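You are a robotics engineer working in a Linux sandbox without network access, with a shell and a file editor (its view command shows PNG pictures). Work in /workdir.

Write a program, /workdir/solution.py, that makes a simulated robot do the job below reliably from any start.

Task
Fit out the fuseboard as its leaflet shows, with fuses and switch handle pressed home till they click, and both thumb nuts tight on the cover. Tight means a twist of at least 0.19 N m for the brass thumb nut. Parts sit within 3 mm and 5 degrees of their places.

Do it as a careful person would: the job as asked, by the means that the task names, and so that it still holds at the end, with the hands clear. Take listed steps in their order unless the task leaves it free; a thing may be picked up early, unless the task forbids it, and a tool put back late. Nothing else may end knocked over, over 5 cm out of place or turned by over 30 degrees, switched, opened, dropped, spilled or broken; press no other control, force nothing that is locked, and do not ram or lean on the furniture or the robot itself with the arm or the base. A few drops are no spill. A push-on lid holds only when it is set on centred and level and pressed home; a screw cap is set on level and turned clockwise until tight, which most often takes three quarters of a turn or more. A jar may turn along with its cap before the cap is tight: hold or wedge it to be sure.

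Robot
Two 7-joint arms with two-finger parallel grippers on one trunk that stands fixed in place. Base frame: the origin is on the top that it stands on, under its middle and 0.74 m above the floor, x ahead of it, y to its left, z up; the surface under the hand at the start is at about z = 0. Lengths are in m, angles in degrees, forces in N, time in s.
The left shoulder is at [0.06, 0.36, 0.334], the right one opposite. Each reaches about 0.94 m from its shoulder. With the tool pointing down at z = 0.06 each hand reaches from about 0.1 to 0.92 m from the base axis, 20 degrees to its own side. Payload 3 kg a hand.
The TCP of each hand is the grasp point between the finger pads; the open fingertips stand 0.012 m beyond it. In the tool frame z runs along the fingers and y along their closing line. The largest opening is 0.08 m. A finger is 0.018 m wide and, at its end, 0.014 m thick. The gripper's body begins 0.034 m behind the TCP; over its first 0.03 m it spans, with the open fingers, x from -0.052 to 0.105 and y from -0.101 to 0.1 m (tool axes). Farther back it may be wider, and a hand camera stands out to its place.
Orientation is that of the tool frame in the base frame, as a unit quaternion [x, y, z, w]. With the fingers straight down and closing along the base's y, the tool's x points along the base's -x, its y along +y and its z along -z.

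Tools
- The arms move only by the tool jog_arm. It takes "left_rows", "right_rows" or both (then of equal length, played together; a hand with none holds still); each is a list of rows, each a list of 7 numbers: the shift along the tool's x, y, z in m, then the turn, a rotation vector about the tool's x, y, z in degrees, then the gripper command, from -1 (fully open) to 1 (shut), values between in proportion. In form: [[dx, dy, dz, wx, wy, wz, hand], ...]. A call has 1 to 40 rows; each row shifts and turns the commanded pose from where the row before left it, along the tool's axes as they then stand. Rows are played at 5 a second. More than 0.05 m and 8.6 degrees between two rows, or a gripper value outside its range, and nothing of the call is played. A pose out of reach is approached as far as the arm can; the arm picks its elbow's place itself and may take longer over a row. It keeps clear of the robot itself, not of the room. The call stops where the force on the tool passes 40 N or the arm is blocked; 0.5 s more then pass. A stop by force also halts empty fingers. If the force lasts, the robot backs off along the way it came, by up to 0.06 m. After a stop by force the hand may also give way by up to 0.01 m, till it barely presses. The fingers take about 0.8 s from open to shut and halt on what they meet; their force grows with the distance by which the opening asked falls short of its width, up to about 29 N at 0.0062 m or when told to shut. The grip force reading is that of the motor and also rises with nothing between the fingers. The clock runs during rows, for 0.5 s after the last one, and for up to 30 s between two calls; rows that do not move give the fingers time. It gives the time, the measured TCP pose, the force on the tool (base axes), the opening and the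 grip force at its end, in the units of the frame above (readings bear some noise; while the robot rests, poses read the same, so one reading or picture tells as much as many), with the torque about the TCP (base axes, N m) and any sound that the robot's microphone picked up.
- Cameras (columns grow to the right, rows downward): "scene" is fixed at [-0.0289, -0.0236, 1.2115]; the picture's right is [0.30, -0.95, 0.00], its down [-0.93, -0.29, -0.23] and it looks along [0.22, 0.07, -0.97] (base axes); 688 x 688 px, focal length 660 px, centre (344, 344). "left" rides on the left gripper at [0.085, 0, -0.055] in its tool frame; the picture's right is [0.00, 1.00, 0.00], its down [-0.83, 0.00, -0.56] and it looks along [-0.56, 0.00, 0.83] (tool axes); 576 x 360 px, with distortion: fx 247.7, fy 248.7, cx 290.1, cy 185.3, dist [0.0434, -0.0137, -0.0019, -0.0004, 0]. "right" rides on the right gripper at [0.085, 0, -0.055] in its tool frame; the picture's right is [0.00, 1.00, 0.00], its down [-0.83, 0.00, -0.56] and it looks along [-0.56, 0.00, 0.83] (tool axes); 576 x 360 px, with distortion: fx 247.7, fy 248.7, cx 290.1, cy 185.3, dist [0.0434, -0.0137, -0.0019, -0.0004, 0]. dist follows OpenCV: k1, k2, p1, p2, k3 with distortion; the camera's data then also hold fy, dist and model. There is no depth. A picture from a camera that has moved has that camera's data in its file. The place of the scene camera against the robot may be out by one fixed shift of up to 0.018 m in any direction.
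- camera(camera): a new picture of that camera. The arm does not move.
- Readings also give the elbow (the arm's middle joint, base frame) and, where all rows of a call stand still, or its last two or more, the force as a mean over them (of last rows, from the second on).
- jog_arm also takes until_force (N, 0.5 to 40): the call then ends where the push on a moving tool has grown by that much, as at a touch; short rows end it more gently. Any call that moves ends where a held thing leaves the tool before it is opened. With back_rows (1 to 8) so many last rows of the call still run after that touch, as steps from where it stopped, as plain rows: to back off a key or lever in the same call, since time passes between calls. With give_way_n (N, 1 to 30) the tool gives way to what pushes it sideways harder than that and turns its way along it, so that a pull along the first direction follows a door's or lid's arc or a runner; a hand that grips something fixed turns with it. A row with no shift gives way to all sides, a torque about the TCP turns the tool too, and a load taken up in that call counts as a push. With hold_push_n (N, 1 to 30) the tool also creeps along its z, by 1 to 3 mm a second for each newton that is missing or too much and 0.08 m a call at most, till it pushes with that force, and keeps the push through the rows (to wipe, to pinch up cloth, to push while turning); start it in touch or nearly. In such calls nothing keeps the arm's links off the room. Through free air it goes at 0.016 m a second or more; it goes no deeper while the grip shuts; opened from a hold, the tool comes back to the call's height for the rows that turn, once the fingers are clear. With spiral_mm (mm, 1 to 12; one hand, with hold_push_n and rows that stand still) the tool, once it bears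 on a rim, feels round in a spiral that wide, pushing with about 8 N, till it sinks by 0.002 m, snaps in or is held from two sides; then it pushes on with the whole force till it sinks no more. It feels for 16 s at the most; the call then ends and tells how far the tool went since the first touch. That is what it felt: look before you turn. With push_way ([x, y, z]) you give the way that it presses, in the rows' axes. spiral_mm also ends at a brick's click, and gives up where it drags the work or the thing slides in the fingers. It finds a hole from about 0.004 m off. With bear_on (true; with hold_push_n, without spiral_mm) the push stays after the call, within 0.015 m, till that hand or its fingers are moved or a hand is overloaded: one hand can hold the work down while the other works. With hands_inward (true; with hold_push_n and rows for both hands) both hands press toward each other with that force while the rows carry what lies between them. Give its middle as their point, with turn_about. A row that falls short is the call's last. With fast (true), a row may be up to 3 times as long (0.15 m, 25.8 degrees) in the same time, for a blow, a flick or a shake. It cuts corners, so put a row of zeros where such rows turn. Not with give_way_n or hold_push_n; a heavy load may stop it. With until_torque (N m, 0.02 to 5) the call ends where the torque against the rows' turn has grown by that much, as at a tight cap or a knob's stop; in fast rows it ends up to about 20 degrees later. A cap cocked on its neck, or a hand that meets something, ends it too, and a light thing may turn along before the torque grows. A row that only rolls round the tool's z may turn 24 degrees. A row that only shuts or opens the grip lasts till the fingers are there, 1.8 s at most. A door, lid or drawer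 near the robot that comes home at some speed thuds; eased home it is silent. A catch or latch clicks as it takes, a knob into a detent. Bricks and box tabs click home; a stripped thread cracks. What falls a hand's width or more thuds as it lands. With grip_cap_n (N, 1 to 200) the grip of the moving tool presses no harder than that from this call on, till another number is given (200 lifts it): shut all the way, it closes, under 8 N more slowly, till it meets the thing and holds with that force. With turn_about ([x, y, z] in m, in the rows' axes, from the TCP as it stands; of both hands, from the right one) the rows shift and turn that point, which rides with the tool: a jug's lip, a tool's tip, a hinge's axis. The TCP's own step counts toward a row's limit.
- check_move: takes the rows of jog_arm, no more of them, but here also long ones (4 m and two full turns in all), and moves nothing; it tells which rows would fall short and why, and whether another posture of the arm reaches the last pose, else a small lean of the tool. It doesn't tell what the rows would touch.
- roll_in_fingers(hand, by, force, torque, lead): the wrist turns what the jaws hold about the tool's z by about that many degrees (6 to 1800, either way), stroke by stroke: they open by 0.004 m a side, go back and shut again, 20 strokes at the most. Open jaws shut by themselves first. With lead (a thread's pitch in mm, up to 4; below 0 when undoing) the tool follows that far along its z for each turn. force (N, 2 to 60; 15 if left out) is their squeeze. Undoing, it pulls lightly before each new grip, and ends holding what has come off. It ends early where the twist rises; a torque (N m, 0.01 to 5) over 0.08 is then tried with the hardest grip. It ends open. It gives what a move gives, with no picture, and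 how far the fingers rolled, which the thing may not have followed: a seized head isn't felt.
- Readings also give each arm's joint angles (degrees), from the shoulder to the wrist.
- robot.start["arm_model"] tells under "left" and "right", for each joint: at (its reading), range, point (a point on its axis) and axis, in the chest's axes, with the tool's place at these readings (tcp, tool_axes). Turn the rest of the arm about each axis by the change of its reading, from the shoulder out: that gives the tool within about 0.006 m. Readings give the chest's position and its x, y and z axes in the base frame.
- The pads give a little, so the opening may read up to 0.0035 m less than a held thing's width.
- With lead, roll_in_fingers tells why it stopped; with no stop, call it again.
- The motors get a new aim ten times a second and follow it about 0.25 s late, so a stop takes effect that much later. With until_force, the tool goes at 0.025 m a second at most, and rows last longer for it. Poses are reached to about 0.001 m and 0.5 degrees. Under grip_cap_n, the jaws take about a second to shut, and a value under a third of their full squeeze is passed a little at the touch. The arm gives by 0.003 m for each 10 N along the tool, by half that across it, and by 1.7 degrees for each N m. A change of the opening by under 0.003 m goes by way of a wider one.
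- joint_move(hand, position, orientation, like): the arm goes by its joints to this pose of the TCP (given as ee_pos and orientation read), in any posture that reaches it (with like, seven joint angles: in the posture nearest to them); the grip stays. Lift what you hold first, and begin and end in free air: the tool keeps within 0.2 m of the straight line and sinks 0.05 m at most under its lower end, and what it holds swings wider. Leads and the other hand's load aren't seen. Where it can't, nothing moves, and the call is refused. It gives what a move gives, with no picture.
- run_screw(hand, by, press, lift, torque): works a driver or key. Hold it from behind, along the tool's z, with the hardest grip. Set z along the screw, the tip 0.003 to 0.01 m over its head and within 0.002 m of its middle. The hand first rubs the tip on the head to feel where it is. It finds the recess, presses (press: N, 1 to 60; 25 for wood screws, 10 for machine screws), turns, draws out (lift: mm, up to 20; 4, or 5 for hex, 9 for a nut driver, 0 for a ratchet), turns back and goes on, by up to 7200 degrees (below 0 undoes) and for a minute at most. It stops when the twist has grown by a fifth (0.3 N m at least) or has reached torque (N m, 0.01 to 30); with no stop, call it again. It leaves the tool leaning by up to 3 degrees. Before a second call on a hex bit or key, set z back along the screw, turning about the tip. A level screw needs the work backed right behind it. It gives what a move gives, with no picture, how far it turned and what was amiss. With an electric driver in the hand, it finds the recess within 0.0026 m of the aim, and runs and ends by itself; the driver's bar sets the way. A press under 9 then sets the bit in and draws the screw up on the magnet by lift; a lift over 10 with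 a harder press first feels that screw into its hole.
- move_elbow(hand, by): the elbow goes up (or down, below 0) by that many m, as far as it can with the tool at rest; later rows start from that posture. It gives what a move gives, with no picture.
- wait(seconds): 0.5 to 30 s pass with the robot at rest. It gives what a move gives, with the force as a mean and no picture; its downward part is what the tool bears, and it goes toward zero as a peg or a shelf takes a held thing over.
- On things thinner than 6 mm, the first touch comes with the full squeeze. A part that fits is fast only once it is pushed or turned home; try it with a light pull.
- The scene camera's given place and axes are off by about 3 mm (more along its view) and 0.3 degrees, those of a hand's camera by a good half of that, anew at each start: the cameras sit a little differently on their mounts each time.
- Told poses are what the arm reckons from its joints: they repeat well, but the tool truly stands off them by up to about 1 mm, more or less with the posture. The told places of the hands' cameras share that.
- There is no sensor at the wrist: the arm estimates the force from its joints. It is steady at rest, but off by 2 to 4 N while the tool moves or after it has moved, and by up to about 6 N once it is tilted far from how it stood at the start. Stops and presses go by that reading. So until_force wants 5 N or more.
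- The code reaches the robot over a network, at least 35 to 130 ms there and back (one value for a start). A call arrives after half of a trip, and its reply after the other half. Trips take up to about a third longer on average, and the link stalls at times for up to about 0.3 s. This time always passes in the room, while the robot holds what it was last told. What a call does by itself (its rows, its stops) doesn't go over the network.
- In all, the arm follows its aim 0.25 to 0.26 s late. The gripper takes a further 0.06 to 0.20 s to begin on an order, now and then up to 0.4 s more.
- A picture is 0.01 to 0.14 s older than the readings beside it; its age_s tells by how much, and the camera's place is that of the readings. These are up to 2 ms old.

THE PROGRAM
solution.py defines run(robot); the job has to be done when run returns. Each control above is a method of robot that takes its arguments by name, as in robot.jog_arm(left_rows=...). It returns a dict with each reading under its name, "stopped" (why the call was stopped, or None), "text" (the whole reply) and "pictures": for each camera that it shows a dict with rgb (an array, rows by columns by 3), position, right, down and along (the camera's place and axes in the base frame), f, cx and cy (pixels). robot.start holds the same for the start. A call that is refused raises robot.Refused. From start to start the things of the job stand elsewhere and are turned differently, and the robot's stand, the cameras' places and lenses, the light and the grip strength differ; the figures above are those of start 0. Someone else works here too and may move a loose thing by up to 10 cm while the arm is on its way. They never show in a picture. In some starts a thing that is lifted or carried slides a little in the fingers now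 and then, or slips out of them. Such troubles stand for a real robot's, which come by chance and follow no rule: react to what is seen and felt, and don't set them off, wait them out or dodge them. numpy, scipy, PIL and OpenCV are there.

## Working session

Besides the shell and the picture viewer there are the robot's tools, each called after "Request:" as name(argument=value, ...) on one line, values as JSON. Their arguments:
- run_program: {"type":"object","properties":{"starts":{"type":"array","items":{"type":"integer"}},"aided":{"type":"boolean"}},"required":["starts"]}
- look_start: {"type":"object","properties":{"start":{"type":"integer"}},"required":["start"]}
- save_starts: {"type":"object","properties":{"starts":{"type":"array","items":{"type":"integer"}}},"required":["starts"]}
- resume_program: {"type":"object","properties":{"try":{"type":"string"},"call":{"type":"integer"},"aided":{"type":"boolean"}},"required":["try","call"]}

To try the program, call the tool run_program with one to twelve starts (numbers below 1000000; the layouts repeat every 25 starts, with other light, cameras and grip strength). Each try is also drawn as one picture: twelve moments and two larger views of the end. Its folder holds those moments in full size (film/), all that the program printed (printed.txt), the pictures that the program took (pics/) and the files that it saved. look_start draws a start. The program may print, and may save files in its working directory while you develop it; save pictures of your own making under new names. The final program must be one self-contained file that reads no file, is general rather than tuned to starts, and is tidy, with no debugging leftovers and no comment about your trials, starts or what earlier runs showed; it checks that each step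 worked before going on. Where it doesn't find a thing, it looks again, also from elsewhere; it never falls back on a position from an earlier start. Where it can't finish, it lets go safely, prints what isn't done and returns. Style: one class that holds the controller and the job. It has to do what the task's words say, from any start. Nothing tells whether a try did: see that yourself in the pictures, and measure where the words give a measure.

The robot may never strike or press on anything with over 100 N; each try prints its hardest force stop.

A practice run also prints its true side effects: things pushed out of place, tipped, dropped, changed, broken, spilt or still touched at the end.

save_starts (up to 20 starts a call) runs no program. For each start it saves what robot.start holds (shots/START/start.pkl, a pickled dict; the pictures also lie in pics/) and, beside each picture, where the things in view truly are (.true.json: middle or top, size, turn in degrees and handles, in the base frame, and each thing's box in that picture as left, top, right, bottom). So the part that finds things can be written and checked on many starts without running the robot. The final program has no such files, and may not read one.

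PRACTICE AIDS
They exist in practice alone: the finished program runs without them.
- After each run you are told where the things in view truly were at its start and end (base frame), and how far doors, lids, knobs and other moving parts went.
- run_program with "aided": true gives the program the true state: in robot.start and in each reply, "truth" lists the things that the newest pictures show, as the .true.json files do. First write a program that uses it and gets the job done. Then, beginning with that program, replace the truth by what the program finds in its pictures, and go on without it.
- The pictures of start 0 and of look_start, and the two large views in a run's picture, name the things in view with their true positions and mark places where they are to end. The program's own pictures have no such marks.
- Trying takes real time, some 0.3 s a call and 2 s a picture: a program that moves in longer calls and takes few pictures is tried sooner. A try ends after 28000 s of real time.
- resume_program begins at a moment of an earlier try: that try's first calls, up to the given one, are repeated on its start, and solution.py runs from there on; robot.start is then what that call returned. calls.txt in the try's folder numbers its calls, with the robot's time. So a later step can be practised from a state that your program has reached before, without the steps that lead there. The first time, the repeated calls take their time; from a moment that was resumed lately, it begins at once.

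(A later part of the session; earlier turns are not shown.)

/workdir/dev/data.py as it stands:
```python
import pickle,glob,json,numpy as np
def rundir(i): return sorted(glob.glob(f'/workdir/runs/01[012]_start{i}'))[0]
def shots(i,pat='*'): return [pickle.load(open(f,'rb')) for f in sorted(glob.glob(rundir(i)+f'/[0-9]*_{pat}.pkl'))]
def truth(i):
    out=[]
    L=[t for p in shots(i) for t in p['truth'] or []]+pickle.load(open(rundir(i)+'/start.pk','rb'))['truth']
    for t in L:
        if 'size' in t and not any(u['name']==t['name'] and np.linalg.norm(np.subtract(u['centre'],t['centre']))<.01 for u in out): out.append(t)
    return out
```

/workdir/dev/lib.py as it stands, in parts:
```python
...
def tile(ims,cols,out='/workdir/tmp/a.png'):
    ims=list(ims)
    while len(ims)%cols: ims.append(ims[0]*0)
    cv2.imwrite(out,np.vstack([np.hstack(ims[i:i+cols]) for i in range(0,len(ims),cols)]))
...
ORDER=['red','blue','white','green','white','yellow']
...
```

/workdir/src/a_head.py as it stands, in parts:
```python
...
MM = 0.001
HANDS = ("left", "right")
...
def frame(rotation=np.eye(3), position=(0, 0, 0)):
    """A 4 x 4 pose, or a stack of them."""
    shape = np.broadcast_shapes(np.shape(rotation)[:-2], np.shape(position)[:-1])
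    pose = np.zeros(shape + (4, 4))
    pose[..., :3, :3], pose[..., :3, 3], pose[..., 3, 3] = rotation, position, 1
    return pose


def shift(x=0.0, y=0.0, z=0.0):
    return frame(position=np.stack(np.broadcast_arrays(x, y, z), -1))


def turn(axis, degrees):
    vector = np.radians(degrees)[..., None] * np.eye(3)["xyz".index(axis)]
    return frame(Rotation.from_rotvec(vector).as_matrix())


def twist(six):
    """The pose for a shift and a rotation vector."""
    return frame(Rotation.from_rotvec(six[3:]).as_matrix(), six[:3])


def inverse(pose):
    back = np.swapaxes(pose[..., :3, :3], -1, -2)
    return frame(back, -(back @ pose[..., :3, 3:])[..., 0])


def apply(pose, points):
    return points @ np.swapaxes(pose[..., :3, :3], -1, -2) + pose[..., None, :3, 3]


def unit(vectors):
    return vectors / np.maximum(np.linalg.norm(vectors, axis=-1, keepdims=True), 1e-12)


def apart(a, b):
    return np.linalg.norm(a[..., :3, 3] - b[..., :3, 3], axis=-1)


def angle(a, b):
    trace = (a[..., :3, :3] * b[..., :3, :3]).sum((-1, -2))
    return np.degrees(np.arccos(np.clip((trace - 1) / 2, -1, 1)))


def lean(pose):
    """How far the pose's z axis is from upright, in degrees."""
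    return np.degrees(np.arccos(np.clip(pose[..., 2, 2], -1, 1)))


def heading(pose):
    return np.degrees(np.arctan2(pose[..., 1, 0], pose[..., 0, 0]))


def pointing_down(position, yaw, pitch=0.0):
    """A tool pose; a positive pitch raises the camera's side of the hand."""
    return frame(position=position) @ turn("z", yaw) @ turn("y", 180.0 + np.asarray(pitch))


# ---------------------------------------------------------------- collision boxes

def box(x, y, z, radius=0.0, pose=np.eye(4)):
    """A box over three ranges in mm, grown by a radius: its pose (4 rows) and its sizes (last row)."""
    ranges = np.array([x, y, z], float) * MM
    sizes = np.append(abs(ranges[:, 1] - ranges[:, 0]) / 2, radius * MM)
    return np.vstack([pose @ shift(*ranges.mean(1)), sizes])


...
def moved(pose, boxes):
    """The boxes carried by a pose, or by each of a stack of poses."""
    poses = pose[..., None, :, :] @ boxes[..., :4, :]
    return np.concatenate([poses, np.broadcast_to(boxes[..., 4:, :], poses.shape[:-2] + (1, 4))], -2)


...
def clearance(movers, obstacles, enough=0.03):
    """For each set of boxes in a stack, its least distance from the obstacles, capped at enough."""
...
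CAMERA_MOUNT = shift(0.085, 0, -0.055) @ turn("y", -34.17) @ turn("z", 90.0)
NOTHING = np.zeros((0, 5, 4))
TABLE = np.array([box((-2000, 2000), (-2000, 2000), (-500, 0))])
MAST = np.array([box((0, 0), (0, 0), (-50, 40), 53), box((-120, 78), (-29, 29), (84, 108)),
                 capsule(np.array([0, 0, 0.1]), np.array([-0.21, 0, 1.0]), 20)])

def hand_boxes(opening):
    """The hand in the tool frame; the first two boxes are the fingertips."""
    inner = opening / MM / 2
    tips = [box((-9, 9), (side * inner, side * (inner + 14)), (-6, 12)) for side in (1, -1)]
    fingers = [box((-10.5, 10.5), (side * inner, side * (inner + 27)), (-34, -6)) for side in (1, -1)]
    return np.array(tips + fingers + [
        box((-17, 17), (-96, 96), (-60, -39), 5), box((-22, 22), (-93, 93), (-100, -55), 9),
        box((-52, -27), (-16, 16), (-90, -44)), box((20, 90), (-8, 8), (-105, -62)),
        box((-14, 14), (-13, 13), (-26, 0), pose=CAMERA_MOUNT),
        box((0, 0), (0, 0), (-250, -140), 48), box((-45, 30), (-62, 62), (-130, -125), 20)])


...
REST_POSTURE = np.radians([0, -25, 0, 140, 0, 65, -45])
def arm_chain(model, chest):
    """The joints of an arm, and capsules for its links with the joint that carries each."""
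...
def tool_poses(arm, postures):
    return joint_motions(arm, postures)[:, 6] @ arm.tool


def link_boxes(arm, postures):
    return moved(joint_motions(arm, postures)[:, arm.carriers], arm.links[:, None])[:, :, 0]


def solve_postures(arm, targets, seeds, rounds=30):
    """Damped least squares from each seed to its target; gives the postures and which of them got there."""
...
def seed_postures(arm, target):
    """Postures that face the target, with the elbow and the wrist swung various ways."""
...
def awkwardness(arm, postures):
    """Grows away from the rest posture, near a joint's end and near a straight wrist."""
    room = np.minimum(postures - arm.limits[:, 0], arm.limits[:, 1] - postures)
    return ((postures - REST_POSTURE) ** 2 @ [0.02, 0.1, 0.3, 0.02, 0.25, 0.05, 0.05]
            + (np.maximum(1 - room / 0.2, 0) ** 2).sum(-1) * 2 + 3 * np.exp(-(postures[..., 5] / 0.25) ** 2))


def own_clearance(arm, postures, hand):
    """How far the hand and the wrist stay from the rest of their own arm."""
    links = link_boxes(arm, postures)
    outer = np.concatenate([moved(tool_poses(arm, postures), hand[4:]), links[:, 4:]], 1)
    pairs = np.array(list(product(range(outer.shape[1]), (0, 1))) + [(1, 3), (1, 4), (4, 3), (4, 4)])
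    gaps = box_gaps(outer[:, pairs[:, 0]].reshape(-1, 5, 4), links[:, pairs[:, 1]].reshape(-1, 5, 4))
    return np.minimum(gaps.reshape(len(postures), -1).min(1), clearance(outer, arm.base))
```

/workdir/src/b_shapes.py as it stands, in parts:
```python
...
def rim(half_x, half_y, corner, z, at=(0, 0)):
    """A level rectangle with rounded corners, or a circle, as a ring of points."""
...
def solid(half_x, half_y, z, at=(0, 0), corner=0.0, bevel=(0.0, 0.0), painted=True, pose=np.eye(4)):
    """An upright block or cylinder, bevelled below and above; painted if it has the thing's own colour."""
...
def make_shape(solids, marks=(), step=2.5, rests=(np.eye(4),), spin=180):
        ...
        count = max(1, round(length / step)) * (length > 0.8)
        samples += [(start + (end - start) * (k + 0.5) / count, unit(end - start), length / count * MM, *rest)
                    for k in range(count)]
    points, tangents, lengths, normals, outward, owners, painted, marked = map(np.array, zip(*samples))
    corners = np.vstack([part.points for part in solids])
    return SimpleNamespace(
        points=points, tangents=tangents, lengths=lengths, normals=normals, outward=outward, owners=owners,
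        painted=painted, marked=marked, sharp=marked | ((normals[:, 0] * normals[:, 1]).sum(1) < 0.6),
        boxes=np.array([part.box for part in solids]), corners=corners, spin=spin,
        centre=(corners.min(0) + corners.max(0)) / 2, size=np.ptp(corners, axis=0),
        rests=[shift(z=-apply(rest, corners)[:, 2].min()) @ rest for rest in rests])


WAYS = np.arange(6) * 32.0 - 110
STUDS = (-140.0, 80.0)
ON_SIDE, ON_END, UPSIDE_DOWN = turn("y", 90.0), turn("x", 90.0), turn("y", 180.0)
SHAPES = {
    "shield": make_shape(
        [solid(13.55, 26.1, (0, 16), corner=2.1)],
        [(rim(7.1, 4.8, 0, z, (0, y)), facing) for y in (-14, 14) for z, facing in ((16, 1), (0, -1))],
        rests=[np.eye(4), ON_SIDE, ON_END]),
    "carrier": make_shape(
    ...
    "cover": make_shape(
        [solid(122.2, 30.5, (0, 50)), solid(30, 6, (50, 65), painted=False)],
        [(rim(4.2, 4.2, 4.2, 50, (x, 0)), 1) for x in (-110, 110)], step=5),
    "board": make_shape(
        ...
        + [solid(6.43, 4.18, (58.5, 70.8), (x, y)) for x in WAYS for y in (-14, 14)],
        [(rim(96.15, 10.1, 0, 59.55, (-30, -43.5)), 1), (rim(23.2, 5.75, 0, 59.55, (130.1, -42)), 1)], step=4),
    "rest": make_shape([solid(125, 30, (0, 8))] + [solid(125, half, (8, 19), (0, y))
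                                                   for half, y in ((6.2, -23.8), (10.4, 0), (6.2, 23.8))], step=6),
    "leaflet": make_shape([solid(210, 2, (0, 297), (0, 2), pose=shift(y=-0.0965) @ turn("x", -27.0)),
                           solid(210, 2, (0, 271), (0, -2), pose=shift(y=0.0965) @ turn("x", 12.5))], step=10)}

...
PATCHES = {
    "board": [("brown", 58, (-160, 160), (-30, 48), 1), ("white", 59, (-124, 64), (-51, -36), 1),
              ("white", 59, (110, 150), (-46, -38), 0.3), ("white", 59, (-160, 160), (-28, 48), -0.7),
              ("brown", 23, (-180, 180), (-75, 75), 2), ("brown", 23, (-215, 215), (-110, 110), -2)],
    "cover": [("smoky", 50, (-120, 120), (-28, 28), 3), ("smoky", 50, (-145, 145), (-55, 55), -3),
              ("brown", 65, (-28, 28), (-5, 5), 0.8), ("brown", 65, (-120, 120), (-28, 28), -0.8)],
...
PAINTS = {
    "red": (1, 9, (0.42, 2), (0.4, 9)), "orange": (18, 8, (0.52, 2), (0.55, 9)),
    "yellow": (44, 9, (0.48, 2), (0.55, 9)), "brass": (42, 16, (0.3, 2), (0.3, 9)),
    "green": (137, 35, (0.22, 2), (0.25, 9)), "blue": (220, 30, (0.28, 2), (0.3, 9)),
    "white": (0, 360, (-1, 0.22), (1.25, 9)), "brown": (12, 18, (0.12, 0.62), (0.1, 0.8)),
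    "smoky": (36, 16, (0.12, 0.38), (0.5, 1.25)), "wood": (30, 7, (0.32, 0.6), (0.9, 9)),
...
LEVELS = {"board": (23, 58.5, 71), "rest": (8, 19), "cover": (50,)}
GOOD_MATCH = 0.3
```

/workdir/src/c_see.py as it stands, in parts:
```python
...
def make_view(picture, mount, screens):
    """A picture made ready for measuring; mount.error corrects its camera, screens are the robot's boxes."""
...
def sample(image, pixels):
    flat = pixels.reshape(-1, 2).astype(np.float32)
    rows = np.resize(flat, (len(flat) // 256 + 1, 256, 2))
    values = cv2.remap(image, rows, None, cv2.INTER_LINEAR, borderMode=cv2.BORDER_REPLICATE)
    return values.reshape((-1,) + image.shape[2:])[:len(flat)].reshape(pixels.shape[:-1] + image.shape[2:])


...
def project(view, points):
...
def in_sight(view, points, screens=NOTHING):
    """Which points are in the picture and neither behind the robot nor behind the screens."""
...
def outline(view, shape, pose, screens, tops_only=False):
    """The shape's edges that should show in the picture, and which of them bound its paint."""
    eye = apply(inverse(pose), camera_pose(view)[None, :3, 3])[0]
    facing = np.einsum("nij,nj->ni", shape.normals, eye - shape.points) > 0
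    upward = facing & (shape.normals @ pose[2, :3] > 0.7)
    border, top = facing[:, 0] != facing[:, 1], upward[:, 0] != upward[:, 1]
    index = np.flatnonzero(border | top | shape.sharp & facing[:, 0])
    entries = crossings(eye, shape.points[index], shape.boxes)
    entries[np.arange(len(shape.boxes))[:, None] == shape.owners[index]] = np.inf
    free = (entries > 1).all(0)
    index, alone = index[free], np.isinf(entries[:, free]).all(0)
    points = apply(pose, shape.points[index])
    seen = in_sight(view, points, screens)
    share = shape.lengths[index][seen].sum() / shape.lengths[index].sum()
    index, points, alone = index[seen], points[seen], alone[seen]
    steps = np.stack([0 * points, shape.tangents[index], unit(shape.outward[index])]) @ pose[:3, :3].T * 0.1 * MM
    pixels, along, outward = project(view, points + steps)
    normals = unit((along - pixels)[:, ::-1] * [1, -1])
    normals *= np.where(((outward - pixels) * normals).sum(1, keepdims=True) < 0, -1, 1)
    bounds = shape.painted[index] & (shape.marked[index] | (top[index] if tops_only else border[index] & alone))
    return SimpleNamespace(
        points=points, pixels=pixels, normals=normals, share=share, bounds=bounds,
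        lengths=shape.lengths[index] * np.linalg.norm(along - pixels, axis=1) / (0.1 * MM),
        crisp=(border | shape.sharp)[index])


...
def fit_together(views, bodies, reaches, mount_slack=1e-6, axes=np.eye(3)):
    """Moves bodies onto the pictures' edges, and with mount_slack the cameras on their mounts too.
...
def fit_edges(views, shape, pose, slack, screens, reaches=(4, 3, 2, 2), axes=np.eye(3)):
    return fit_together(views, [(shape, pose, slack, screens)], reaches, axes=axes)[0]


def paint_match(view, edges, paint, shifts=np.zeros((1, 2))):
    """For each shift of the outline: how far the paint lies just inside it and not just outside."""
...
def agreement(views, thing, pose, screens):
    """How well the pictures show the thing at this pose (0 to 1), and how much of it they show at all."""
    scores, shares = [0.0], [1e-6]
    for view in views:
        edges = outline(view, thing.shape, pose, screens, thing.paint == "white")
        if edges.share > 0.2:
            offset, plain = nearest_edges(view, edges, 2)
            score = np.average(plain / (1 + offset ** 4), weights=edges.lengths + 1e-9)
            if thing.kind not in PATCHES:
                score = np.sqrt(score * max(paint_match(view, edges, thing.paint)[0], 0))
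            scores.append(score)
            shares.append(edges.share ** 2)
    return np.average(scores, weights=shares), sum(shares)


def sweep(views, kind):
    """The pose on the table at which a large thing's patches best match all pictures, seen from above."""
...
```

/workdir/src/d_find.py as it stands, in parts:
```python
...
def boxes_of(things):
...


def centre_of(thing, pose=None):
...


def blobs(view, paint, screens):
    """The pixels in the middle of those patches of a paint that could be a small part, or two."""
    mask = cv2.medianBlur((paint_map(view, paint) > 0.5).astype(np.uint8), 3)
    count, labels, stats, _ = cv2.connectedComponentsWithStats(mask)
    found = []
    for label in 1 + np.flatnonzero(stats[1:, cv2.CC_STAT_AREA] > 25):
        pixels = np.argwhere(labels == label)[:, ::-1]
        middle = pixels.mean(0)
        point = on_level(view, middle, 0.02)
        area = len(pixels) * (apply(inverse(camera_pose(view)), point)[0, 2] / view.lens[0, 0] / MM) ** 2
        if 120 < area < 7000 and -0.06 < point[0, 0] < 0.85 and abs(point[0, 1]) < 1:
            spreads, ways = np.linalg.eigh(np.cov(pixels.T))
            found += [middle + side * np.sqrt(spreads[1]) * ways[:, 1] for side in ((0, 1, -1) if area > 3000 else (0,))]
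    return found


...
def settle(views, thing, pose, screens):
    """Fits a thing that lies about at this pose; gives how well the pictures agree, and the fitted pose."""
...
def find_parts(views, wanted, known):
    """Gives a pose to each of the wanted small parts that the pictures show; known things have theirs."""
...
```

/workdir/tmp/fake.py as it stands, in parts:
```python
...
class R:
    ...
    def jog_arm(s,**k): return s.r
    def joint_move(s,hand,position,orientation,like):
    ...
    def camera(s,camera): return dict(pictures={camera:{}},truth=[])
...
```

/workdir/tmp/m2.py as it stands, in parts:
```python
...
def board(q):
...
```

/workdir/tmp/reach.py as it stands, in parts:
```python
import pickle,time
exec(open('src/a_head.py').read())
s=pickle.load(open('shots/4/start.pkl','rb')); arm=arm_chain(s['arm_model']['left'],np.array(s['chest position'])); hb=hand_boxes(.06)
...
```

```bash
cd /workdir; python - <<'E'
s=open('src/a_head.py').read()
s=s.replace('''# ---------------------------------------------------------------- collision boxes
''','''def between(a, b, fractions):
    """Poses on the straight way from one pose to another."""
    swing = Rotation.from_matrix(b[:3, :3] @ a[:3, :3].T).as_rotvec() * fractions[:, None]
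    return frame(Rotation.from_rotvec(swing).as_matrix() @ a[:3, :3], a[:3, 3] + fractions[:, None] * (b - a)[:3, 3])


def raised(pose, height):
    return shift(z=height) @ pose


def jog_rows(poses, step, command):
    """Rows that lead through the poses in straight lines, by at most one step or 8 degrees a row."""
    path = [poses[0]]
    for a, b in zip(poses, poses[1:]):
        count = int(max(apart(a, b) / step, angle(a, b) / 8)) + 1
        path.extend(between(a, b, np.arange(1, count + 1) / count))
    moves = inverse(np.array(path[:-1])) @ np.array(path[1:])
    turns = Rotation.from_matrix(moves[:, :3, :3]).as_rotvec(degrees=True)
    return np.column_stack([moves[:, :3, 3], turns, np.full(len(moves), command)]).tolist()


# ---------------------------------------------------------------- collision boxes
''')
s=s.replace('''def hand_boxes(opening):''','''def aim_camera(point, distance, yaw, pitch):
    """The tool pose whose camera looks at a point; at a pitch of 34 degrees it looks straight down."""
    pose = pointing_down((0, 0, 0), yaw, pitch)
    return shift(*(point - (pose @ CAMERA_MOUNT @ shift(z=distance))[:3, 3])) @ pose


def hand_boxes(opening):''')
open('src/a_head.py','w').write(s)

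s=open('src/b_shapes.py').read()
s=s.replace('''[solid(122.2, 30.5, (0, 50)), solid(30, 6, (50, 65), painted=False)],
        [(rim(4.2, 4.2, 4.2, 50, (x, 0)), 1) for x in (-110, 110)], step=5),''','''[solid(30, 6, (50, 65)), solid(122.2, 30.5, (0, 50), painted=False)], step=5),''')
s=s.replace('''(130.1, -42)), 1)], step=4),''','''(130.1, -42)), 1)]
        + [(rim(4.4, 4.4, 4.4, z, (x, y)), 1) for x, y, z in DOTS], step=4),''')
s=s.replace('''STUDS = (-140.0, 80.0)
''','''DOTS = np.array([(x - 9.5, -48.1, 59.55) for x in WAYS])
STUDS = (-140.0, 80.0)
''')
s=s.replace('''solid(210, 2, (0, 271), (0, -2), pose=shift(y=0.0965) @ turn("x", 12.5))], step=10)}''','''solid(210, 2, (0, 271), (0, -2), pose=shift(y=0.0965) @ turn("x", 12.5)),
                           solid(209, 66, (0, 70), (0, 12)), solid(209, 38, (70, 150), (0, 22))], step=10)}''')
s=s.replace('''        boxes=np.array([part.box for part in solids]), corners''','''        boxes=np.array([part.box for part in solids]), coloured=np.array([part.painted for part in solids]),
        corners''')
s=s.replace("GOOD_MATCH = 0.3","GOOD_MATCH = 0.42")
open('src/b_shapes.py','w').write(s)

s=open('src/c_see.py').read()
s=s.replace("np.isinf(entries[:, free]).all(0)","np.isinf(entries[shape.coloured][:, free]).all(0)")
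s=s.replace("            if thing.kind not in PATCHES:\n","            if thing.paint:\n")
open('src/c_see.py','w').write(s)

s=open('src/d_find.py').read()
s=s.replace("raised","aloft").replace("def blobs(view, paint, screens)","def blobs(view, paint)").replace("blobs(view, paint, screens)","blobs(view, paint)").replace("count, labels, stats, _ =","_, labels, stats, _ =")
s+='''

def read_label(views, board):
    """The colour that the board's label gives for each way; None while a dot has not been in sight."""
    order = []
    for dot in apply(board.pose, DOTS * MM):
        showing = [view for view in views if in_sight(view, dot[None], boxes_of([board]))[0]]
        if not showing:
            return None
        view = min(showing, key=lambda view: np.linalg.norm(view.told[:3, 3] - dot))
        pixels = project(view, dot + rim(1.5, 1.5, 1.5, 0))
        hue, saturation, _ = cv2.cvtColor(sample(view.image, pixels).mean(0)[None, None], cv2.COLOR_RGB2HSV)[0, 0]
        order.append("white" if saturation < 0.25 else min(
            ("red", "yellow", "green", "blue"), key=lambda paint: abs((PAINTS[paint][0] - hue + 180) % 360 - 180)))
    return order


def pose_in_fingers(view, thing, tool):
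    """How well the picture shows a held thing, and the pose at which it does; it may have slid or swung."""
    slides = [twist(np.array([x * MM, 0, z * MM, 0, np.radians(pitch), 0]))
              for x, z, pitch in product(range(-9, 10, 3), range(-6, 13, 3), (0, -10, 10, -22, 22))]
    poses = tool @ np.array(slides) @ thing.hold
    scores = [paint_match(view, outline(view, thing.shape, pose, NOTHING, thing.paint == "white"), thing.paint)[0]
              for pose in poses]
    fits = [fit_edges([view], thing.shape, pose, [2, 0.7, 2, 0.7, 3, 0.7], NOTHING, (6, 4, 3, 2, 2), tool[:3, :3])
            for pose in [tool @ thing.hold, *poses[np.argsort(scores)[-4:]]]]
    return max(((agreement([view], thing, pose, NOTHING)[0] + 0.02 * (pose is fits[0]), pose) for pose in fits),
               key=lambda entry: entry[0])


# ---------------------------------------------------------------- grasps

def crowding(gaps):
    """The cost of a hand that comes so near to something."""
    return np.where(gaps < 2.4 * MM, np.inf, 2 * np.maximum(1 - gaps / (8 * MM), 0) ** 2)


def grasps_on(shape, pose, pitch):
    """For each line along which the fingers can close on a thing: its width there, tool poses and their costs."""
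    is_round = shape.spin == 0
    for spin in np.arange(0.0, 360, 15 if is_round else 90):
        block = pose @ shape.boxes[0, :4] @ turn("z", spin)
        half_x, half_y, half_z = shape.boxes[0, 4, [0, 1, 2] if spin % 180 == 0 else [1, 0, 2]] / MM
        closing = block[:3, 1]
        if abs(closing[2]) > (0.14 if is_round else 0.3):
            continue
        down = unit(closing[2] * closing - [0, 0, 1])
        tool = frame(np.column_stack([np.cross(closing, down), closing, down]), block[:3, 3]) @ turn("y", pitch)
        across, along = np.mgrid[-9:10:3, -18:4:1.5].reshape(2, -1) * MM
        tools = tool @ shift(across, 0, along)
        x, z = np.mgrid[-1:1:21j, -1:1:13j].reshape(2, -1) * [[4 if is_round else min(half_x, 20) - 1], [half_z - 0.5]]
        face = apply(inverse(tools) @ block, np.column_stack([x, 0 * x, z]) * MM) / MM
        touched = (abs(face[..., 0]) <= 9) & (abs(face[..., 2] - 3) <= 9)
        area = touched.mean(1) * np.ptp(z) * (20 if is_round else np.ptp(x))
        off_centre = touched @ x / np.maximum(touched.sum(1), 1)
        costs = 2 * (1 - np.minimum(area, 220) / 220) + (off_centre / 5) ** 2 + (across / (15 * MM)) ** 2
        hand, own = hand_boxes(2 * half_y * MM), moved(pose, shape.boxes)
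        costs += crowding(np.minimum(clearance(moved(tools, hand[4:]), own),
                                     clearance(moved(tools, hand[:4]), own[1:]) + 1.5 * MM))
        usable = (area > 60) & np.isfinite(costs)
        if usable.any():
            yield 2 * half_y * MM, tools[usable], costs[usable]
'''
open('src/d_find.py','w').write(s)
E
cat > src/e_class.py <<'E'


# ---------------------------------------------------------------- the job

# Where each part's foot sits on the board, how far above that it may first touch (mm), and whether it clicks.
SEATS = {"shield": (58.5, 13, False), "carrier": (63.7, 11, True), "handle": (70.5, 10.5, True),
         "cover": (58.5, 61, False), "nut": (114.3, 5, False)}
# Spots on the left half of the table to look down on, and for each new search a set of its own.
SURVEYS = [[(0.14, 0.66), (0.38, 0.52), (0.44, 0.2), (0.2, 0.08)],
           [(0.0, 0.62), (0.35, 0.76), (0.58, 0.55), (0.33, 0.34), (0.55, 0.12), (0.1, 0.12), (0.3, 0.0)]]
UNSEEN = np.array([box((-100, 900), (-1200, 1200), (0, 270))])
HOVER_HEIGHT = 0.185


class Fitter:
    """Drives the two arms and does the job."""

    def __init__(self, robot):
        self.robot, self.readings, self.sounds = robot, robot.start, []
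        chest = np.array(robot.start["chest position"])
        self.arms = {hand: arm_chain(robot.start["arm_model"][hand], chest) for hand in HANDS}
        self.mounts = {hand: SimpleNamespace(error=np.eye(4), table=np.full(3, 135.0)) for hand in HANDS}
        self.aims = {hand: self.tool(hand) for hand in HANDS}
        self.openings = dict.fromkeys(HANDS, 0.08)
        self.loads = dict.fromkeys(HANDS)
        self.parked = {hand: self.rest_posture(hand, (0.12, 0.72 * side)) for hand, side in zip(HANDS, (1, -1))}
        self.things, self.unseen, self.table, self.unreachable = [], UNSEEN, None, []
        self.board, self.cover = self.add("board"), self.add("cover", "brown")
        self.add("rest")
        self.add("leaflet")

    def add(self, kind, paint=None):
        self.things.append(SimpleNamespace(kind=kind, paint=paint, shape=SHAPES[kind], pose=None, seat=None,
                                           hold=None, score=0.0))
        return self.things[-1]

    def known(self, *left_out):
        return [thing for thing in self.things if thing.pose is not None and not any(thing is o for o in left_out)]

    # ---- the robot's state

    def note(self, reply):
        self.readings = reply
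        if reply.get("heard"):
            self.sounds.append(str(reply["heard"]))
        return not reply["stopped"]

    def tool(self, hand):
        rotation = Rotation.from_quat(self.readings[hand + "_orientation"]).as_matrix()
        return frame(rotation, self.readings[hand + "_ee_pos"])

    def posture(self, hand):
        return np.radians(self.readings[hand + "_joint angles"])

    def width(self, hand):
        return self.readings[hand + "_width"]

    def holding(self, hand):
        return self.loads[hand] is not None and self.width(hand) > 0.006

    def load_boxes(self, hand):
        load = self.loads[hand]
        return NOTHING if load is None else moved(load.hold, load.shape.boxes)

    def arm_boxes(self, hand, posture):
        arm = self.arms[hand]
        return np.concatenate([arm.base, link_boxes(arm, posture[None])[0],
                               moved(tool_poses(arm, posture[None])[0], hand_boxes(self.width(hand)))])

    # ---- short moves

    def command(self, hand):
        return float(np.clip(1 - self.openings[hand] / 0.04, -1, 1))

    def glide(self, hand, *poses, step=0.03, **options):
        """Moves the tool through the poses; False where it was stopped."""
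        rows = jog_rows([self.aims[hand], *poses], step, self.command(hand))
        for first in range(0, len(rows), 40):
            if not self.note(self.robot.jog_arm(**{hand + "_rows": rows[first:first + 40]}, **options)):
                self.aims[hand] = self.tool(hand)
                return False
        self.aims[hand] = poses[-1]
        return True

    def align(self, hand, pose, **options):
        """Moves the tool to a pose in free air, and takes out what the joints' friction leaves over."""
        arrived = self.glide(hand, pose, **options)
        for _ in range(2):
            if not arrived or apart(self.tool(hand), pose) > 5 * MM:
                self.aims[hand] = self.tool(hand)
                return False
            if np.linalg.norm((self.tool(hand) - pose)[:2, 3]) < 0.35 * MM and angle(self.tool(hand), pose) < 0.35:
                break
            arrived = self.glide(hand, pose @ inverse(self.tool(hand)) @ self.aims[hand])
        return arrived

    def grip(self, hand, opening):
        self.openings[hand] = min(opening, 0.08)
        self.note(self.robot.jog_arm(**{hand + "_rows": [[0] * 6 + [self.command(hand)]]}))

    def in_reach(self, hand, poses):
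        rows = jog_rows([self.aims[hand], *poses], 0.03, self.command(hand))
        return "every row is in reach" in self.robot.check_move(**{hand + "_rows": rows[:40]})["text"]

    # ---- long moves

    def obstacles(self, hand, *left_out, other_parked=True):
        other = HANDS[hand == "left"]
        return np.concatenate([boxes_of(self.known(*left_out)), self.unseen, TABLE, MAST,
                               self.arm_boxes(other, self.parked[other] if other_parked else self.posture(other))])

    def room(self, hand, postures, gripper, obstacles):
        """How far the arm and the boxes on its tool stay from everything, for each posture."""
        arm = self.arms[hand]
        tools, links = moved(tool_poses(arm, postures), gripper), link_boxes(arm, postures)[:, 2:]
        return np.minimum.reduce([clearance(tools, obstacles), clearance(links, obstacles) - 5 * MM,
                                  own_clearance(arm, postures, gripper) + 5 * MM])

    def postures_for(self, hand, pose, gripper, obstacles, margin):
        """The clear postures that reach a pose, the easiest first."""
        arm = self.arms[hand]
        if np.linalg.norm(pose[:3, 3] - arm.point[1]) > 0.95:
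            return []
        postures, reached = solve_postures(arm, pose, seed_postures(arm, pose))
        postures = postures[reached & (self.room(hand, postures, gripper, obstacles) > margin)]
        return list(postures[np.argsort(awkwardness(arm, postures))])

    def rest_posture(self, hand, toward, roll=REST_POSTURE[6]):
        x, y = np.array(toward[:2]) - self.arms[hand].point[0, :2]
        return np.array([np.arctan2(y, x) * self.arms[hand].axis[0, 2], *REST_POSTURE[1:6], roll])

    def route(self, hand, goal):
        """Postures between which the arm can go straight, by its joints, to the goal; None if there are none."""
        start, arm = self.posture(hand), self.arms[hand]
        gripper = np.concatenate([hand_boxes(self.width(hand)), self.load_boxes(hand)])
        obstacles = self.obstacles(hand, other_parked=False)
        a, b = (self.rest_posture(hand, tool_poses(arm, end[None])[0, :3, 3], end[6]) for end in (start, goal))
        ahead = self.rest_posture(hand, (1, arm.point[0, 1]), (start[6] + goal[6]) / 2)
        for margin, vias in product((0.018, 0.008), (
                [], [(start + goal) / 3 + (a + b) / 6], [(a + b) / 2], [a], [b], [a, b], [ahead], [a, ahead, b])):
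            path = [start, *vias, goal]
            legs = (self.room(hand, np.linspace(p, q, 32), gripper, obstacles) for p, q in zip(path, path[1:]))
            if all(gaps.min() > min(margin, gaps[0] - 2 * MM, gaps[-1] - 2 * MM) for gaps in legs):
                return path
        return None

    def travel(self, hand, goal):
        """Takes the arm to a posture; False where it found no way, was stopped or lost its load."""
        path = self.route(hand, goal)
        if path is None:
            return False
        legs = list(zip(path, path[1:]))
        while legs:
            start, end = legs.pop(0)
            tools = tool_poses(self.arms[hand], np.linspace(start, end, 21))
            points = tools[:, :3, 3]
            swerve = np.linalg.norm(points - np.linspace(points[0], points[-1], 21), axis=1).max()
            if swerve > 0.16 or points[:, 2].min() < points[[0, -1], 2].min() - 0.04:
                legs[:0] = [(start, (start + end) / 2), ((start + end) / 2, end)]
            elif abs(end - start).max() > 0.01:
                try:
                    arrived = self.note(self.robot.joint_move(
                        hand=hand, position=points[-1].tolist(), like=np.degrees(end).tolist(),
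                        orientation=Rotation.from_matrix(tools[-1, :3, :3]).as_quat().tolist()))
                except self.robot.Refused:
                    return False
                self.aims[hand] = tools[-1] if arrived else self.tool(hand)
                if not arrived:
                    return False
        return True

    def park(self, hand):
        return abs(self.posture(hand) - self.parked[hand])[:6].max() < 0.25 or self.travel(hand, self.parked[hand])

    def make_way_for(self, hand):
        other = HANDS[hand == "left"]
        if not (self.park(other) or self.park(hand) and self.park(other)):
            raise RuntimeError(f"the {other} arm can't get out of the way")

    # ---- looking

    def view_from(self, hand, picture):
        other = HANDS[hand == "left"]
        screens = [moved(self.tool(hand), np.concatenate([hand_boxes(self.width(hand))[:4]])), MAST,
                   self.arms[hand].base, link_boxes(self.arms[hand], self.posture(hand)[None])[0, :4],
                   self.arm_boxes(other, self.posture(other))]
        return make_view(picture, self.mounts[hand], np.concatenate(screens))

    def look(self, hand):
        return self.view_from(hand, self.robot.camera(camera=hand)["pictures"][hand])

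    def look_from(self, hand, poses):
        """A list with the view from the first of these tool poses that the hand gets to, or an empty one."""
        self.make_way_for(hand)
        gripper = np.concatenate([hand_boxes(self.width(hand)), self.load_boxes(hand)])
        for pose in poses:
            for posture in self.postures_for(hand, pose, gripper, self.obstacles(hand), 0.015)[:1]:
                if self.travel(hand, posture):
                    return [self.look(hand)]
        return []

    def look_down(self, hand, spot, distance, swing=0.0):
        x, y = np.array(spot[:2]) - self.arms[hand].point[0, :2]
        facing = np.degrees(np.arctan2(y, x)) + swing
        return self.look_from(hand, [aim_camera((*spot[:2], 0), distance + farther, facing, pitch)
                                     for farther, pitch in ((0, 34), (0, 50), (0.08, 34), (0, 15), (0.1, 0))])

    def look_round(self, spots, swing=0.0):
        views = []
        for hand, side in zip(HANDS, (1, -1)):
            self.grip(hand, 0.0)
            for x, y in spots:
                views += self.look_down(hand, (x, y * side), 0.42, swing * side)
            views += self.look_from(hand, [aim_camera((0.68, 0.1 * side, 0.1), 0.52, -15 * side, -10)])
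        return views

    def look_at_board(self, hand):
        views = []
        for yaw in heading(self.board.pose) + np.array([0, 180]):
            views += self.look_from(hand, [aim_camera(centre_of(self.board), distance, yaw + aside, pitch) for
                                           aside in (0, 45, -45) for distance, pitch in ((0.24, 0), (0.3, 30))])
        return views

    def move_board(self, pose):
        """Takes over a measured pose of the board, as far as it can have moved on the table."""
        self.board.pose = shift(*pose[:2, 3]) @ turn("z", heading(pose))
        for thing in self.things:
            if thing.seat is not None:
                thing.pose = self.board.pose @ thing.seat

    def find_large(self, views, thing):
        """Finds the board, the cover, the rest or the leaflet in pictures taken from high up."""
        score, pose = sweep(views, thing.kind)
        if score > LEAST_SWEEP[thing.kind]:
            thing.pose = fit_edges(views, thing.shape, pose, [10, 10, 0.01, 0.01, 0.01, 4], NOTHING, (6, 5, 4, 3, 2))
            if thing is self.board:
                self.move_board(thing.pose)

    def calibrate(self, views):
        """Fits the cameras' mounts together with the board and the small parts."""
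        things = [thing for thing in self.known() if thing is self.board or thing.kind not in PATCHES]
        bodies = [(thing.shape, thing.pose, [5, 5, 0.01, 0.01, 0.01, 4], boxes_of(self.known(thing, self.cover)))
                  for thing in things]
        for thing, pose in zip(things, fit_together(views, bodies, (5, 4, 3, 3, 2, 2), [1.5, 1.5, 2.5, 0.3, 0.3, 0.3])):
            thing.pose = pose

    def observe(self, views):
        """Checks the loose things that these pictures show against them, and looks for those that are missing."""
        eyes = np.array([view.told[:3, 3] for view in views])
        for thing in self.known():
            if thing.paint and thing.seat is None:
                screens = boxes_of(self.known(thing, self.cover))
                near = np.linalg.norm(eyes - centre_of(thing), axis=1).min() < (0.33 if len(views) == 1 else 0.7)
                if near and agreement(views, thing, thing.pose, screens)[1] > (0.15 if thing is self.cover else 0.5):
                    thing.score, pose = settle(views, thing, thing.pose, screens)
                    thing.pose = pose if thing.score > GOOD_MATCH else None
        missing = [thing for thing in self.things if thing.pose is None and thing.hold is None]
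        find_parts(views, [thing for thing in missing if thing.kind not in PATCHES], self.known())
        for thing in missing:
            if thing.kind in PATCHES and len(views) > 1:
                self.find_large(views, thing)

    def survey(self):
        """Finds everything, calibrates the cameras and reads the board's label; gives the ways' colours."""
        views = [self.view_from(hand, self.robot.start["pictures"][hand]) for hand in HANDS]
        for spots in SURVEYS:
            views += self.look_round(spots)
            self.observe(views)
            if len(self.known()) == len(self.things):
                break
        if self.board.pose is None:
            raise RuntimeError("the fuseboard is nowhere to be seen")
        self.unseen = UNSEEN.copy()
        self.unseen[0, :4] = raised(UNSEEN[0, :4], -0.2)
        self.calibrate(views)
        for hand in HANDS[::-1]:
            views += self.look_at_board(hand)
        self.calibrate(views)
        order = read_label(views, self.board)
        if order is None:
            raise RuntimeError("the fuseboard's label can't be read")
        for kind, paint in [*product(("shield", "carrier"), order), ("handle", "orange")] + [("nut", "brass")] * 2:
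            self.add(kind, paint)
        self.observe(views)
        self.calibrate(views)
        self.table = ConvexHull(np.vstack([apply(thing.pose, thing.shape.corners)[:, :2] for thing in self.known()]))
        self.unseen = NOTHING
        return order

    def search(self, wanted, near, tries):
        """Looks for one of the wanted things: first round the place where it was last, then everywhere."""
        if near is not None and tries < 3:
            hand = HANDS[int(near[1] < 0)]
            self.grip(hand, 0.0)
            self.observe(sum((self.look_down(hand, near, 0.38, swing) for swing in (-50, 50)), []) or [self.look(hand)])
        for spots, swing in zip(SURVEYS * 2, (0, 0, 60, -60)):
            if any(thing.pose is not None for thing in wanted):
                return
            self.observe(self.look_round(spots, swing))
        if all(thing.pose is None for thing in wanted):
            raise RuntimeError(f"no {wanted[0].paint} {wanted[0].kind} is to be seen")

    # ---- planning

    def descent(self, hand, pose, rise, opening, load, obstacles):
        """A way down to a tool pose, straight for the last rise: the hover above it, and what it all costs."""
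        if any(hand == other and apart(pose, missed) < 0.02 and angle(pose, missed) < 7
               for other, missed in self.unreachable):
            return None
        arm, gripper, low = self.arms[hand], hand_boxes(opening), raised(pose, rise)
        outward = unit((pose[:3, 3] - arm.point[0]) * [1, 1, 0])
        backward = np.array([0, 0, 1]) - pose[:3, 2]
        hanging = -moved(pose, load)[:, 2, 3].min() + load[:, 4, 2].max() + pose[2, 3]
        height = max(HOVER_HEIGHT, 0.14 + hanging, low[2, 3] + 0.03) - low[2, 3]
        hovers = [shift(*backward / backward[2] * height) @ low, raised(low, height)] + [
            frame(Rotation.from_rotvec(np.cross([0, 0, 1], outward) * np.radians(tilt)).as_matrix() @ pose[:3, :3],
                  low[:3, 3] + outward * out + [0, 0, height]) for out, tilt in ((0.1, 0), (0.04, 25), (0.1, 35))]
        for posture in self.postures_for(hand, pose, gripper, obstacles, 2 * MM)[:2]:
            for style, hover in enumerate(hovers):
                poses = np.concatenate([between(pose, low, np.linspace(0, 1, 4)),
                                        between(low, hover, np.linspace(0, 1, 8))])
                postures, reached = solve_postures(arm, poses, np.tile(posture, (len(poses), 1)), 20)
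                if not reached.all() or abs(np.diff(postures, axis=0)).max() > 0.4:
                    continue
                gaps = self.room(hand, postures, gripper, obstacles)
                gaps[4:] = np.minimum(gaps[4:], self.room(hand, postures[4:], np.concatenate([gripper, load]), obstacles))
                if gaps.min() > 2 * MM and gaps[-1] > 0.012:
                    cost = awkwardness(arm, postures).max() * 0.5 + 0.1 * style
                    return SimpleNamespace(pose=pose, low=low, hover=hover, posture=postures[-1], cost=cost)
        return None

    def plan(self, thing, pose, targets, rise, most_lean):
        """The cheapest way to take a thing from a pose to one of the targets: hand, grasp and both descents."""
        around = np.concatenate([boxes_of(self.known(thing)), TABLE, MAST] + [arm.base for arm in self.arms.values()])
        obstacles = {hand: self.obstacles(hand, thing) for hand in HANDS}
        best, descents = SimpleNamespace(cost=np.inf), {}

        def way_down(hand, tool, height, opening, load):
            key = (hand, *tool[:3].round(3).ravel())
            if key not in descents:
                descents[key] = self.descent(hand, tool, height, opening, load, obstacles[hand])
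            return descents[key] or SimpleNamespace(cost=np.inf)

        for pitch in sorted(np.arange(-64.0, 65, 8), key=abs):
            if 0.4 + (pitch / 35) ** 2 > best.cost - 0.5:
                break
            options = []
            for width, tools, costs in grasps_on(thing.shape, pose, pitch):
                narrow, wide = (hand_boxes(width + gap) for gap in (0.005, 0.011))
                tight = crowding(clearance(moved(tools, narrow), around, 0.01)) + 0.7
                roomy = crowding(clearance(moved(tools, wide), around, 0.01))
                costs = costs + np.minimum(tight, roomy) + (pitch / 35) ** 2
                openings = width + np.where(tight < roomy, 0.005, 0.011)
                few = [k for k in np.argsort(costs)[:20] if np.isfinite(costs[k])]
                for target in targets if few else []:
                    places = target @ inverse(pose) @ tools[few]
                    slant = 180 - lean(places[0])
                    if slant < most_lean:
                        totals = costs[few] + crowding(clearance(moved(places, wide), around, 0.01)) + (slant / 45) ** 2
                        k = few[totals.argmin()]
                        options.append((totals.min(), tools[k], places[totals.argmin()], width, openings[k], target))
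            for (cost, tool, place, width, opening, target), hand in product(sorted(options, key=lambda o: o[0]), HANDS):
                cost += 0.3 * (abs(self.posture(hand) - self.parked[hand])[:6].max() < 0.25)
                hold = inverse(tool) @ pose
                load = moved(hold, thing.shape.boxes)
                if cost + 0.3 < best.cost:
                    pick = way_down(hand, tool, 0.04, opening, load)
                    if cost + pick.cost + 0.15 < best.cost:
                        total = cost + pick.cost + way_down(hand, place, rise, width + 0.011, load).cost
                        if total < best.cost:
                            best = SimpleNamespace(cost=total, hand=hand, pick=pick, hold=hold, width=width,
                                                   opening=opening, target=target)
        return best if np.isfinite(best.cost) else None

    def targets_at(self, thing, seat):
        """The poses in which a thing fits a seat on the board."""
        spins = [turn("z", spin) for spin in np.arange(0.0, 360, thing.shape.spin or 30)]
        if thing.kind == "shield":
            spins += [spin @ thing.shape.rests[0] @ shift(z=thing.shape.size[2]) @ UPSIDE_DOWN for spin in spins]
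        return self.board.pose @ seat @ np.array(spins)

    def plan_to_seat(self, thing, pose, seat):
        return self.plan(thing, pose, self.targets_at(thing, seat), (SEATS[thing.kind][1] + 8) * MM, 42)

    def free_spots(self, thing, near):
        """Places on the table with room round them, the handiest first."""
        spots = np.mgrid[0.1:0.7:0.025, -0.7:0.7:0.025].reshape(2, -1).T
        spots = spots[(spots @ self.table.equations[:, :2].T + self.table.equations[:, 2]).max(1) < 0]
        around = np.concatenate([boxes_of(self.known(thing)), MAST] + [arm.base for arm in self.arms.values()])
        column = np.array([box((0, 0), (0, 0), (10, 30))])
        gaps = clearance(moved(shift(*spots.T), column), around, 0.13) - thing.shape.size[:2].min() / 2
        reach = np.array([np.linalg.norm(spots - arm.point[0, :2], axis=1) for arm in self.arms.values()])
        costs = (-12 * gaps + 6 * np.maximum(0.36 - reach, 0).sum(0) + 2 * np.maximum(reach - 0.65, 0).sum(0)
                 + np.linalg.norm(spots - near[:2], axis=1))
        chosen = []
        for k in np.argsort(costs):
            if gaps[k] > 0.035 and all(np.linalg.norm(spots[k] - spot) > 0.07 for spot in chosen + [near[:2]]):
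                chosen.append(spots[k])
        return chosen[:10]

    def targets_on(self, thing, spot, rest):
        """The poses in which a thing can lie at a spot in this way without touching anything."""
        middle = shift(*-centre_of(thing, rest)[:2]) @ rest
        targets = shift(*spot) @ turn("z", np.arange(0.0, 360, 30)) @ middle
        return targets[clearance(moved(targets, thing.shape.boxes), boxes_of(self.known(thing))) > 0.015]

    def plan_detour(self, thing, seat):
        """A move to a free spot from which a thing can be seated, or at least lies more nearly upright."""
        spots = self.free_spots(thing, centre_of(thing))
        for rest in thing.shape.rests:
            if lean(rest) > 1 and lean(rest) > lean(thing.pose) + 10:
                break
            for spot in spots:
                plan = self.plan(thing, thing.pose, self.targets_on(thing, spot, rest), 0.03, 68)
                if plan and (lean(rest) > 1 or self.plan_to_seat(thing, plan.target, seat)):
                    return plan
        return None
E
cat > tmp/t6.py <<'E'
import sys; sys.path.insert(0,'dev')
from lib import *
exec(open('src/e_class.py').read())
def world(i):
    st=pickle.load(open(f'shots/{i}/start.pkl','rb')); f=Fitter(SimpleNamespace(start=st)); f.unseen=NOTHING
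    for k,p,pose in pickle.load(open(f'tmp/world{i}.pkl','rb')):
        t=[t for t in f.things if t.kind==k][0] if k in PATCHES else f.add(k,p); t.pose=pose
    if i==13: [t for t in f.things if t.kind=='carrier' and lean(t.pose)>170][0].pose=shift(.056,.197)@turn('z',[t for t in truth(13) if abs(t['centre'][0]-.056)<.002][0]['yaw'])
    f.readings=dict(st)
    f.table=ConvexHull(np.vstack([apply(t.pose,t.shape.corners)[:,:2] for t in f.known()]))
    for h in HANDS: f.readings[h+'_joint angles']=np.degrees(f.parked[h])
    return f
def steps():
    return [(k,c,shift(x*MM,0,SEATS[k][0]*MM)) for k in('shield','carrier') for c,x in zip(ORDER,WAYS)]+[('handle','orange',shift(.13,0,.0705)),('cover','brown',shift(-.03,0,.0585))]+[('nut','brass',shift(x*MM,0,.1143)) for x in STUDS]
if __name__=='__main__':
  for i in map(int,sys.argv[1:]):
    f=world(i); s='%2d'%i; t0=time.time(); worst=0
    for k,c,seat in steps():
        t=[t for t in f.things if t.kind==k and t.paint==c and t.seat is None][0]; t1=time.time()
        p=f.plan_to_seat(t,t.pose,seat)
        if p is None:
            d=f.plan_detour(t,seat); s+=' [%s %s (%.2f,%.2f) lean %.0f: '%(c,k,*t.pose[:2,3],lean(t.pose))
            if d is None: s+='NONE]'; t.seat=seat; t.pose=f.board.pose@seat; continue
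            s+='%s %.0f>%.0f c%.1f to (%.2f,%.2f)]'%(d.hand[0],180-lean(d.pick.pose),180-lean(d.target@inverse(d.hold)),d.cost,*d.target[:2,3]); t.pose=d.target; p=f.plan_to_seat(t,t.pose,seat)
        s+=' %s%.0f/%.1f'%(p.hand[0],180-lean(p.pick.pose),p.cost); t.seat=seat; t.pose=f.board.pose@seat; worst=max(worst,time.time()-t1)
        for h in HANDS: f.readings[h+'_joint angles']=np.degrees(p.pick.posture if h==p.hand else f.parked[h])
    print(s,'%.0fs/%.0f'%(time.time()-t0,worst),flush=True)
E
cat >> src/b_shapes.py <<'E'
LEAST_SWEEP = {"board": 1.2, "cover": 1.1, "rest": 1.9, "leaflet": 2.4}
E
export OMP_NUM_THREADS=1 OPENBLAS_NUM_THREADS=1; (python tmp/t6.py 0 1 2 > tmp/o1.txt 2>&1 & python tmp/t6.py 4 6 > tmp/o2.txt 2>&1; wait); cat tmp/o1.txt tmp/o2.txt
```

```text
 0 r0/1.8 l16/2.6 r0/1.3 r16/1.8 l0/2.3 r8/1.6 [red carrier (0.21,0.39) lean 0: r 32>32 c2.3 to (0.43,0.00)] r0/0.4 r0/0.4 l16/1.5 l16/1.1 l16/1.3 r0/0.8 l16/1.4 l8/1.6 l8/1.6 l0/1.2 23s/8
Traceback (most recent call last):
  File "/workdir/tmp/t6.py", line 25, in <module>
    s+=' %s%.0f/%.1f'%(p.hand[0],180-lean(p.pick.pose),p.cost); t.seat=seat; t.pose=f.board.pose@seat; worst=max(worst,time.time()-t1)
                       ^^^^^^
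AttributeError: 'NoneType' object has no attribute 'hand'
 4 l8/1.7 l0/1.6 l0/1.3 [green shield (0.20,-0.28) lean 0: l 32>32 c4.2 to (0.43,-0.27)] l0/1.1 [white shield (0.06,-0.20) lean 0: l 8>8 c1.6 to (0.43,-0.27)] l0/1.0 r16/2.0 l8/1.0 r0/0.7 r0/0.5 [green carrier (0.10,0.48) lean 97: NONE] r8/1.1 r0/0.7 r8/0.7 r8/1.2 r16/1.8 r0/1.3 31s/9
 6 r24/2.7 r8/1.5 l16/2.0 l8/1.5 r0/1.2 r0/1.2 r0/0.5 r16/1.3 l16/1.4 [green carrier (0.19,0.41) lean 0: l 48>48 c4.4 to (0.20,-0.02)] r8/1.2 l8/1.2 l8/0.8 l0/0.5 l8/1.4 r0/1.3 r0/1.2 20s/5
```

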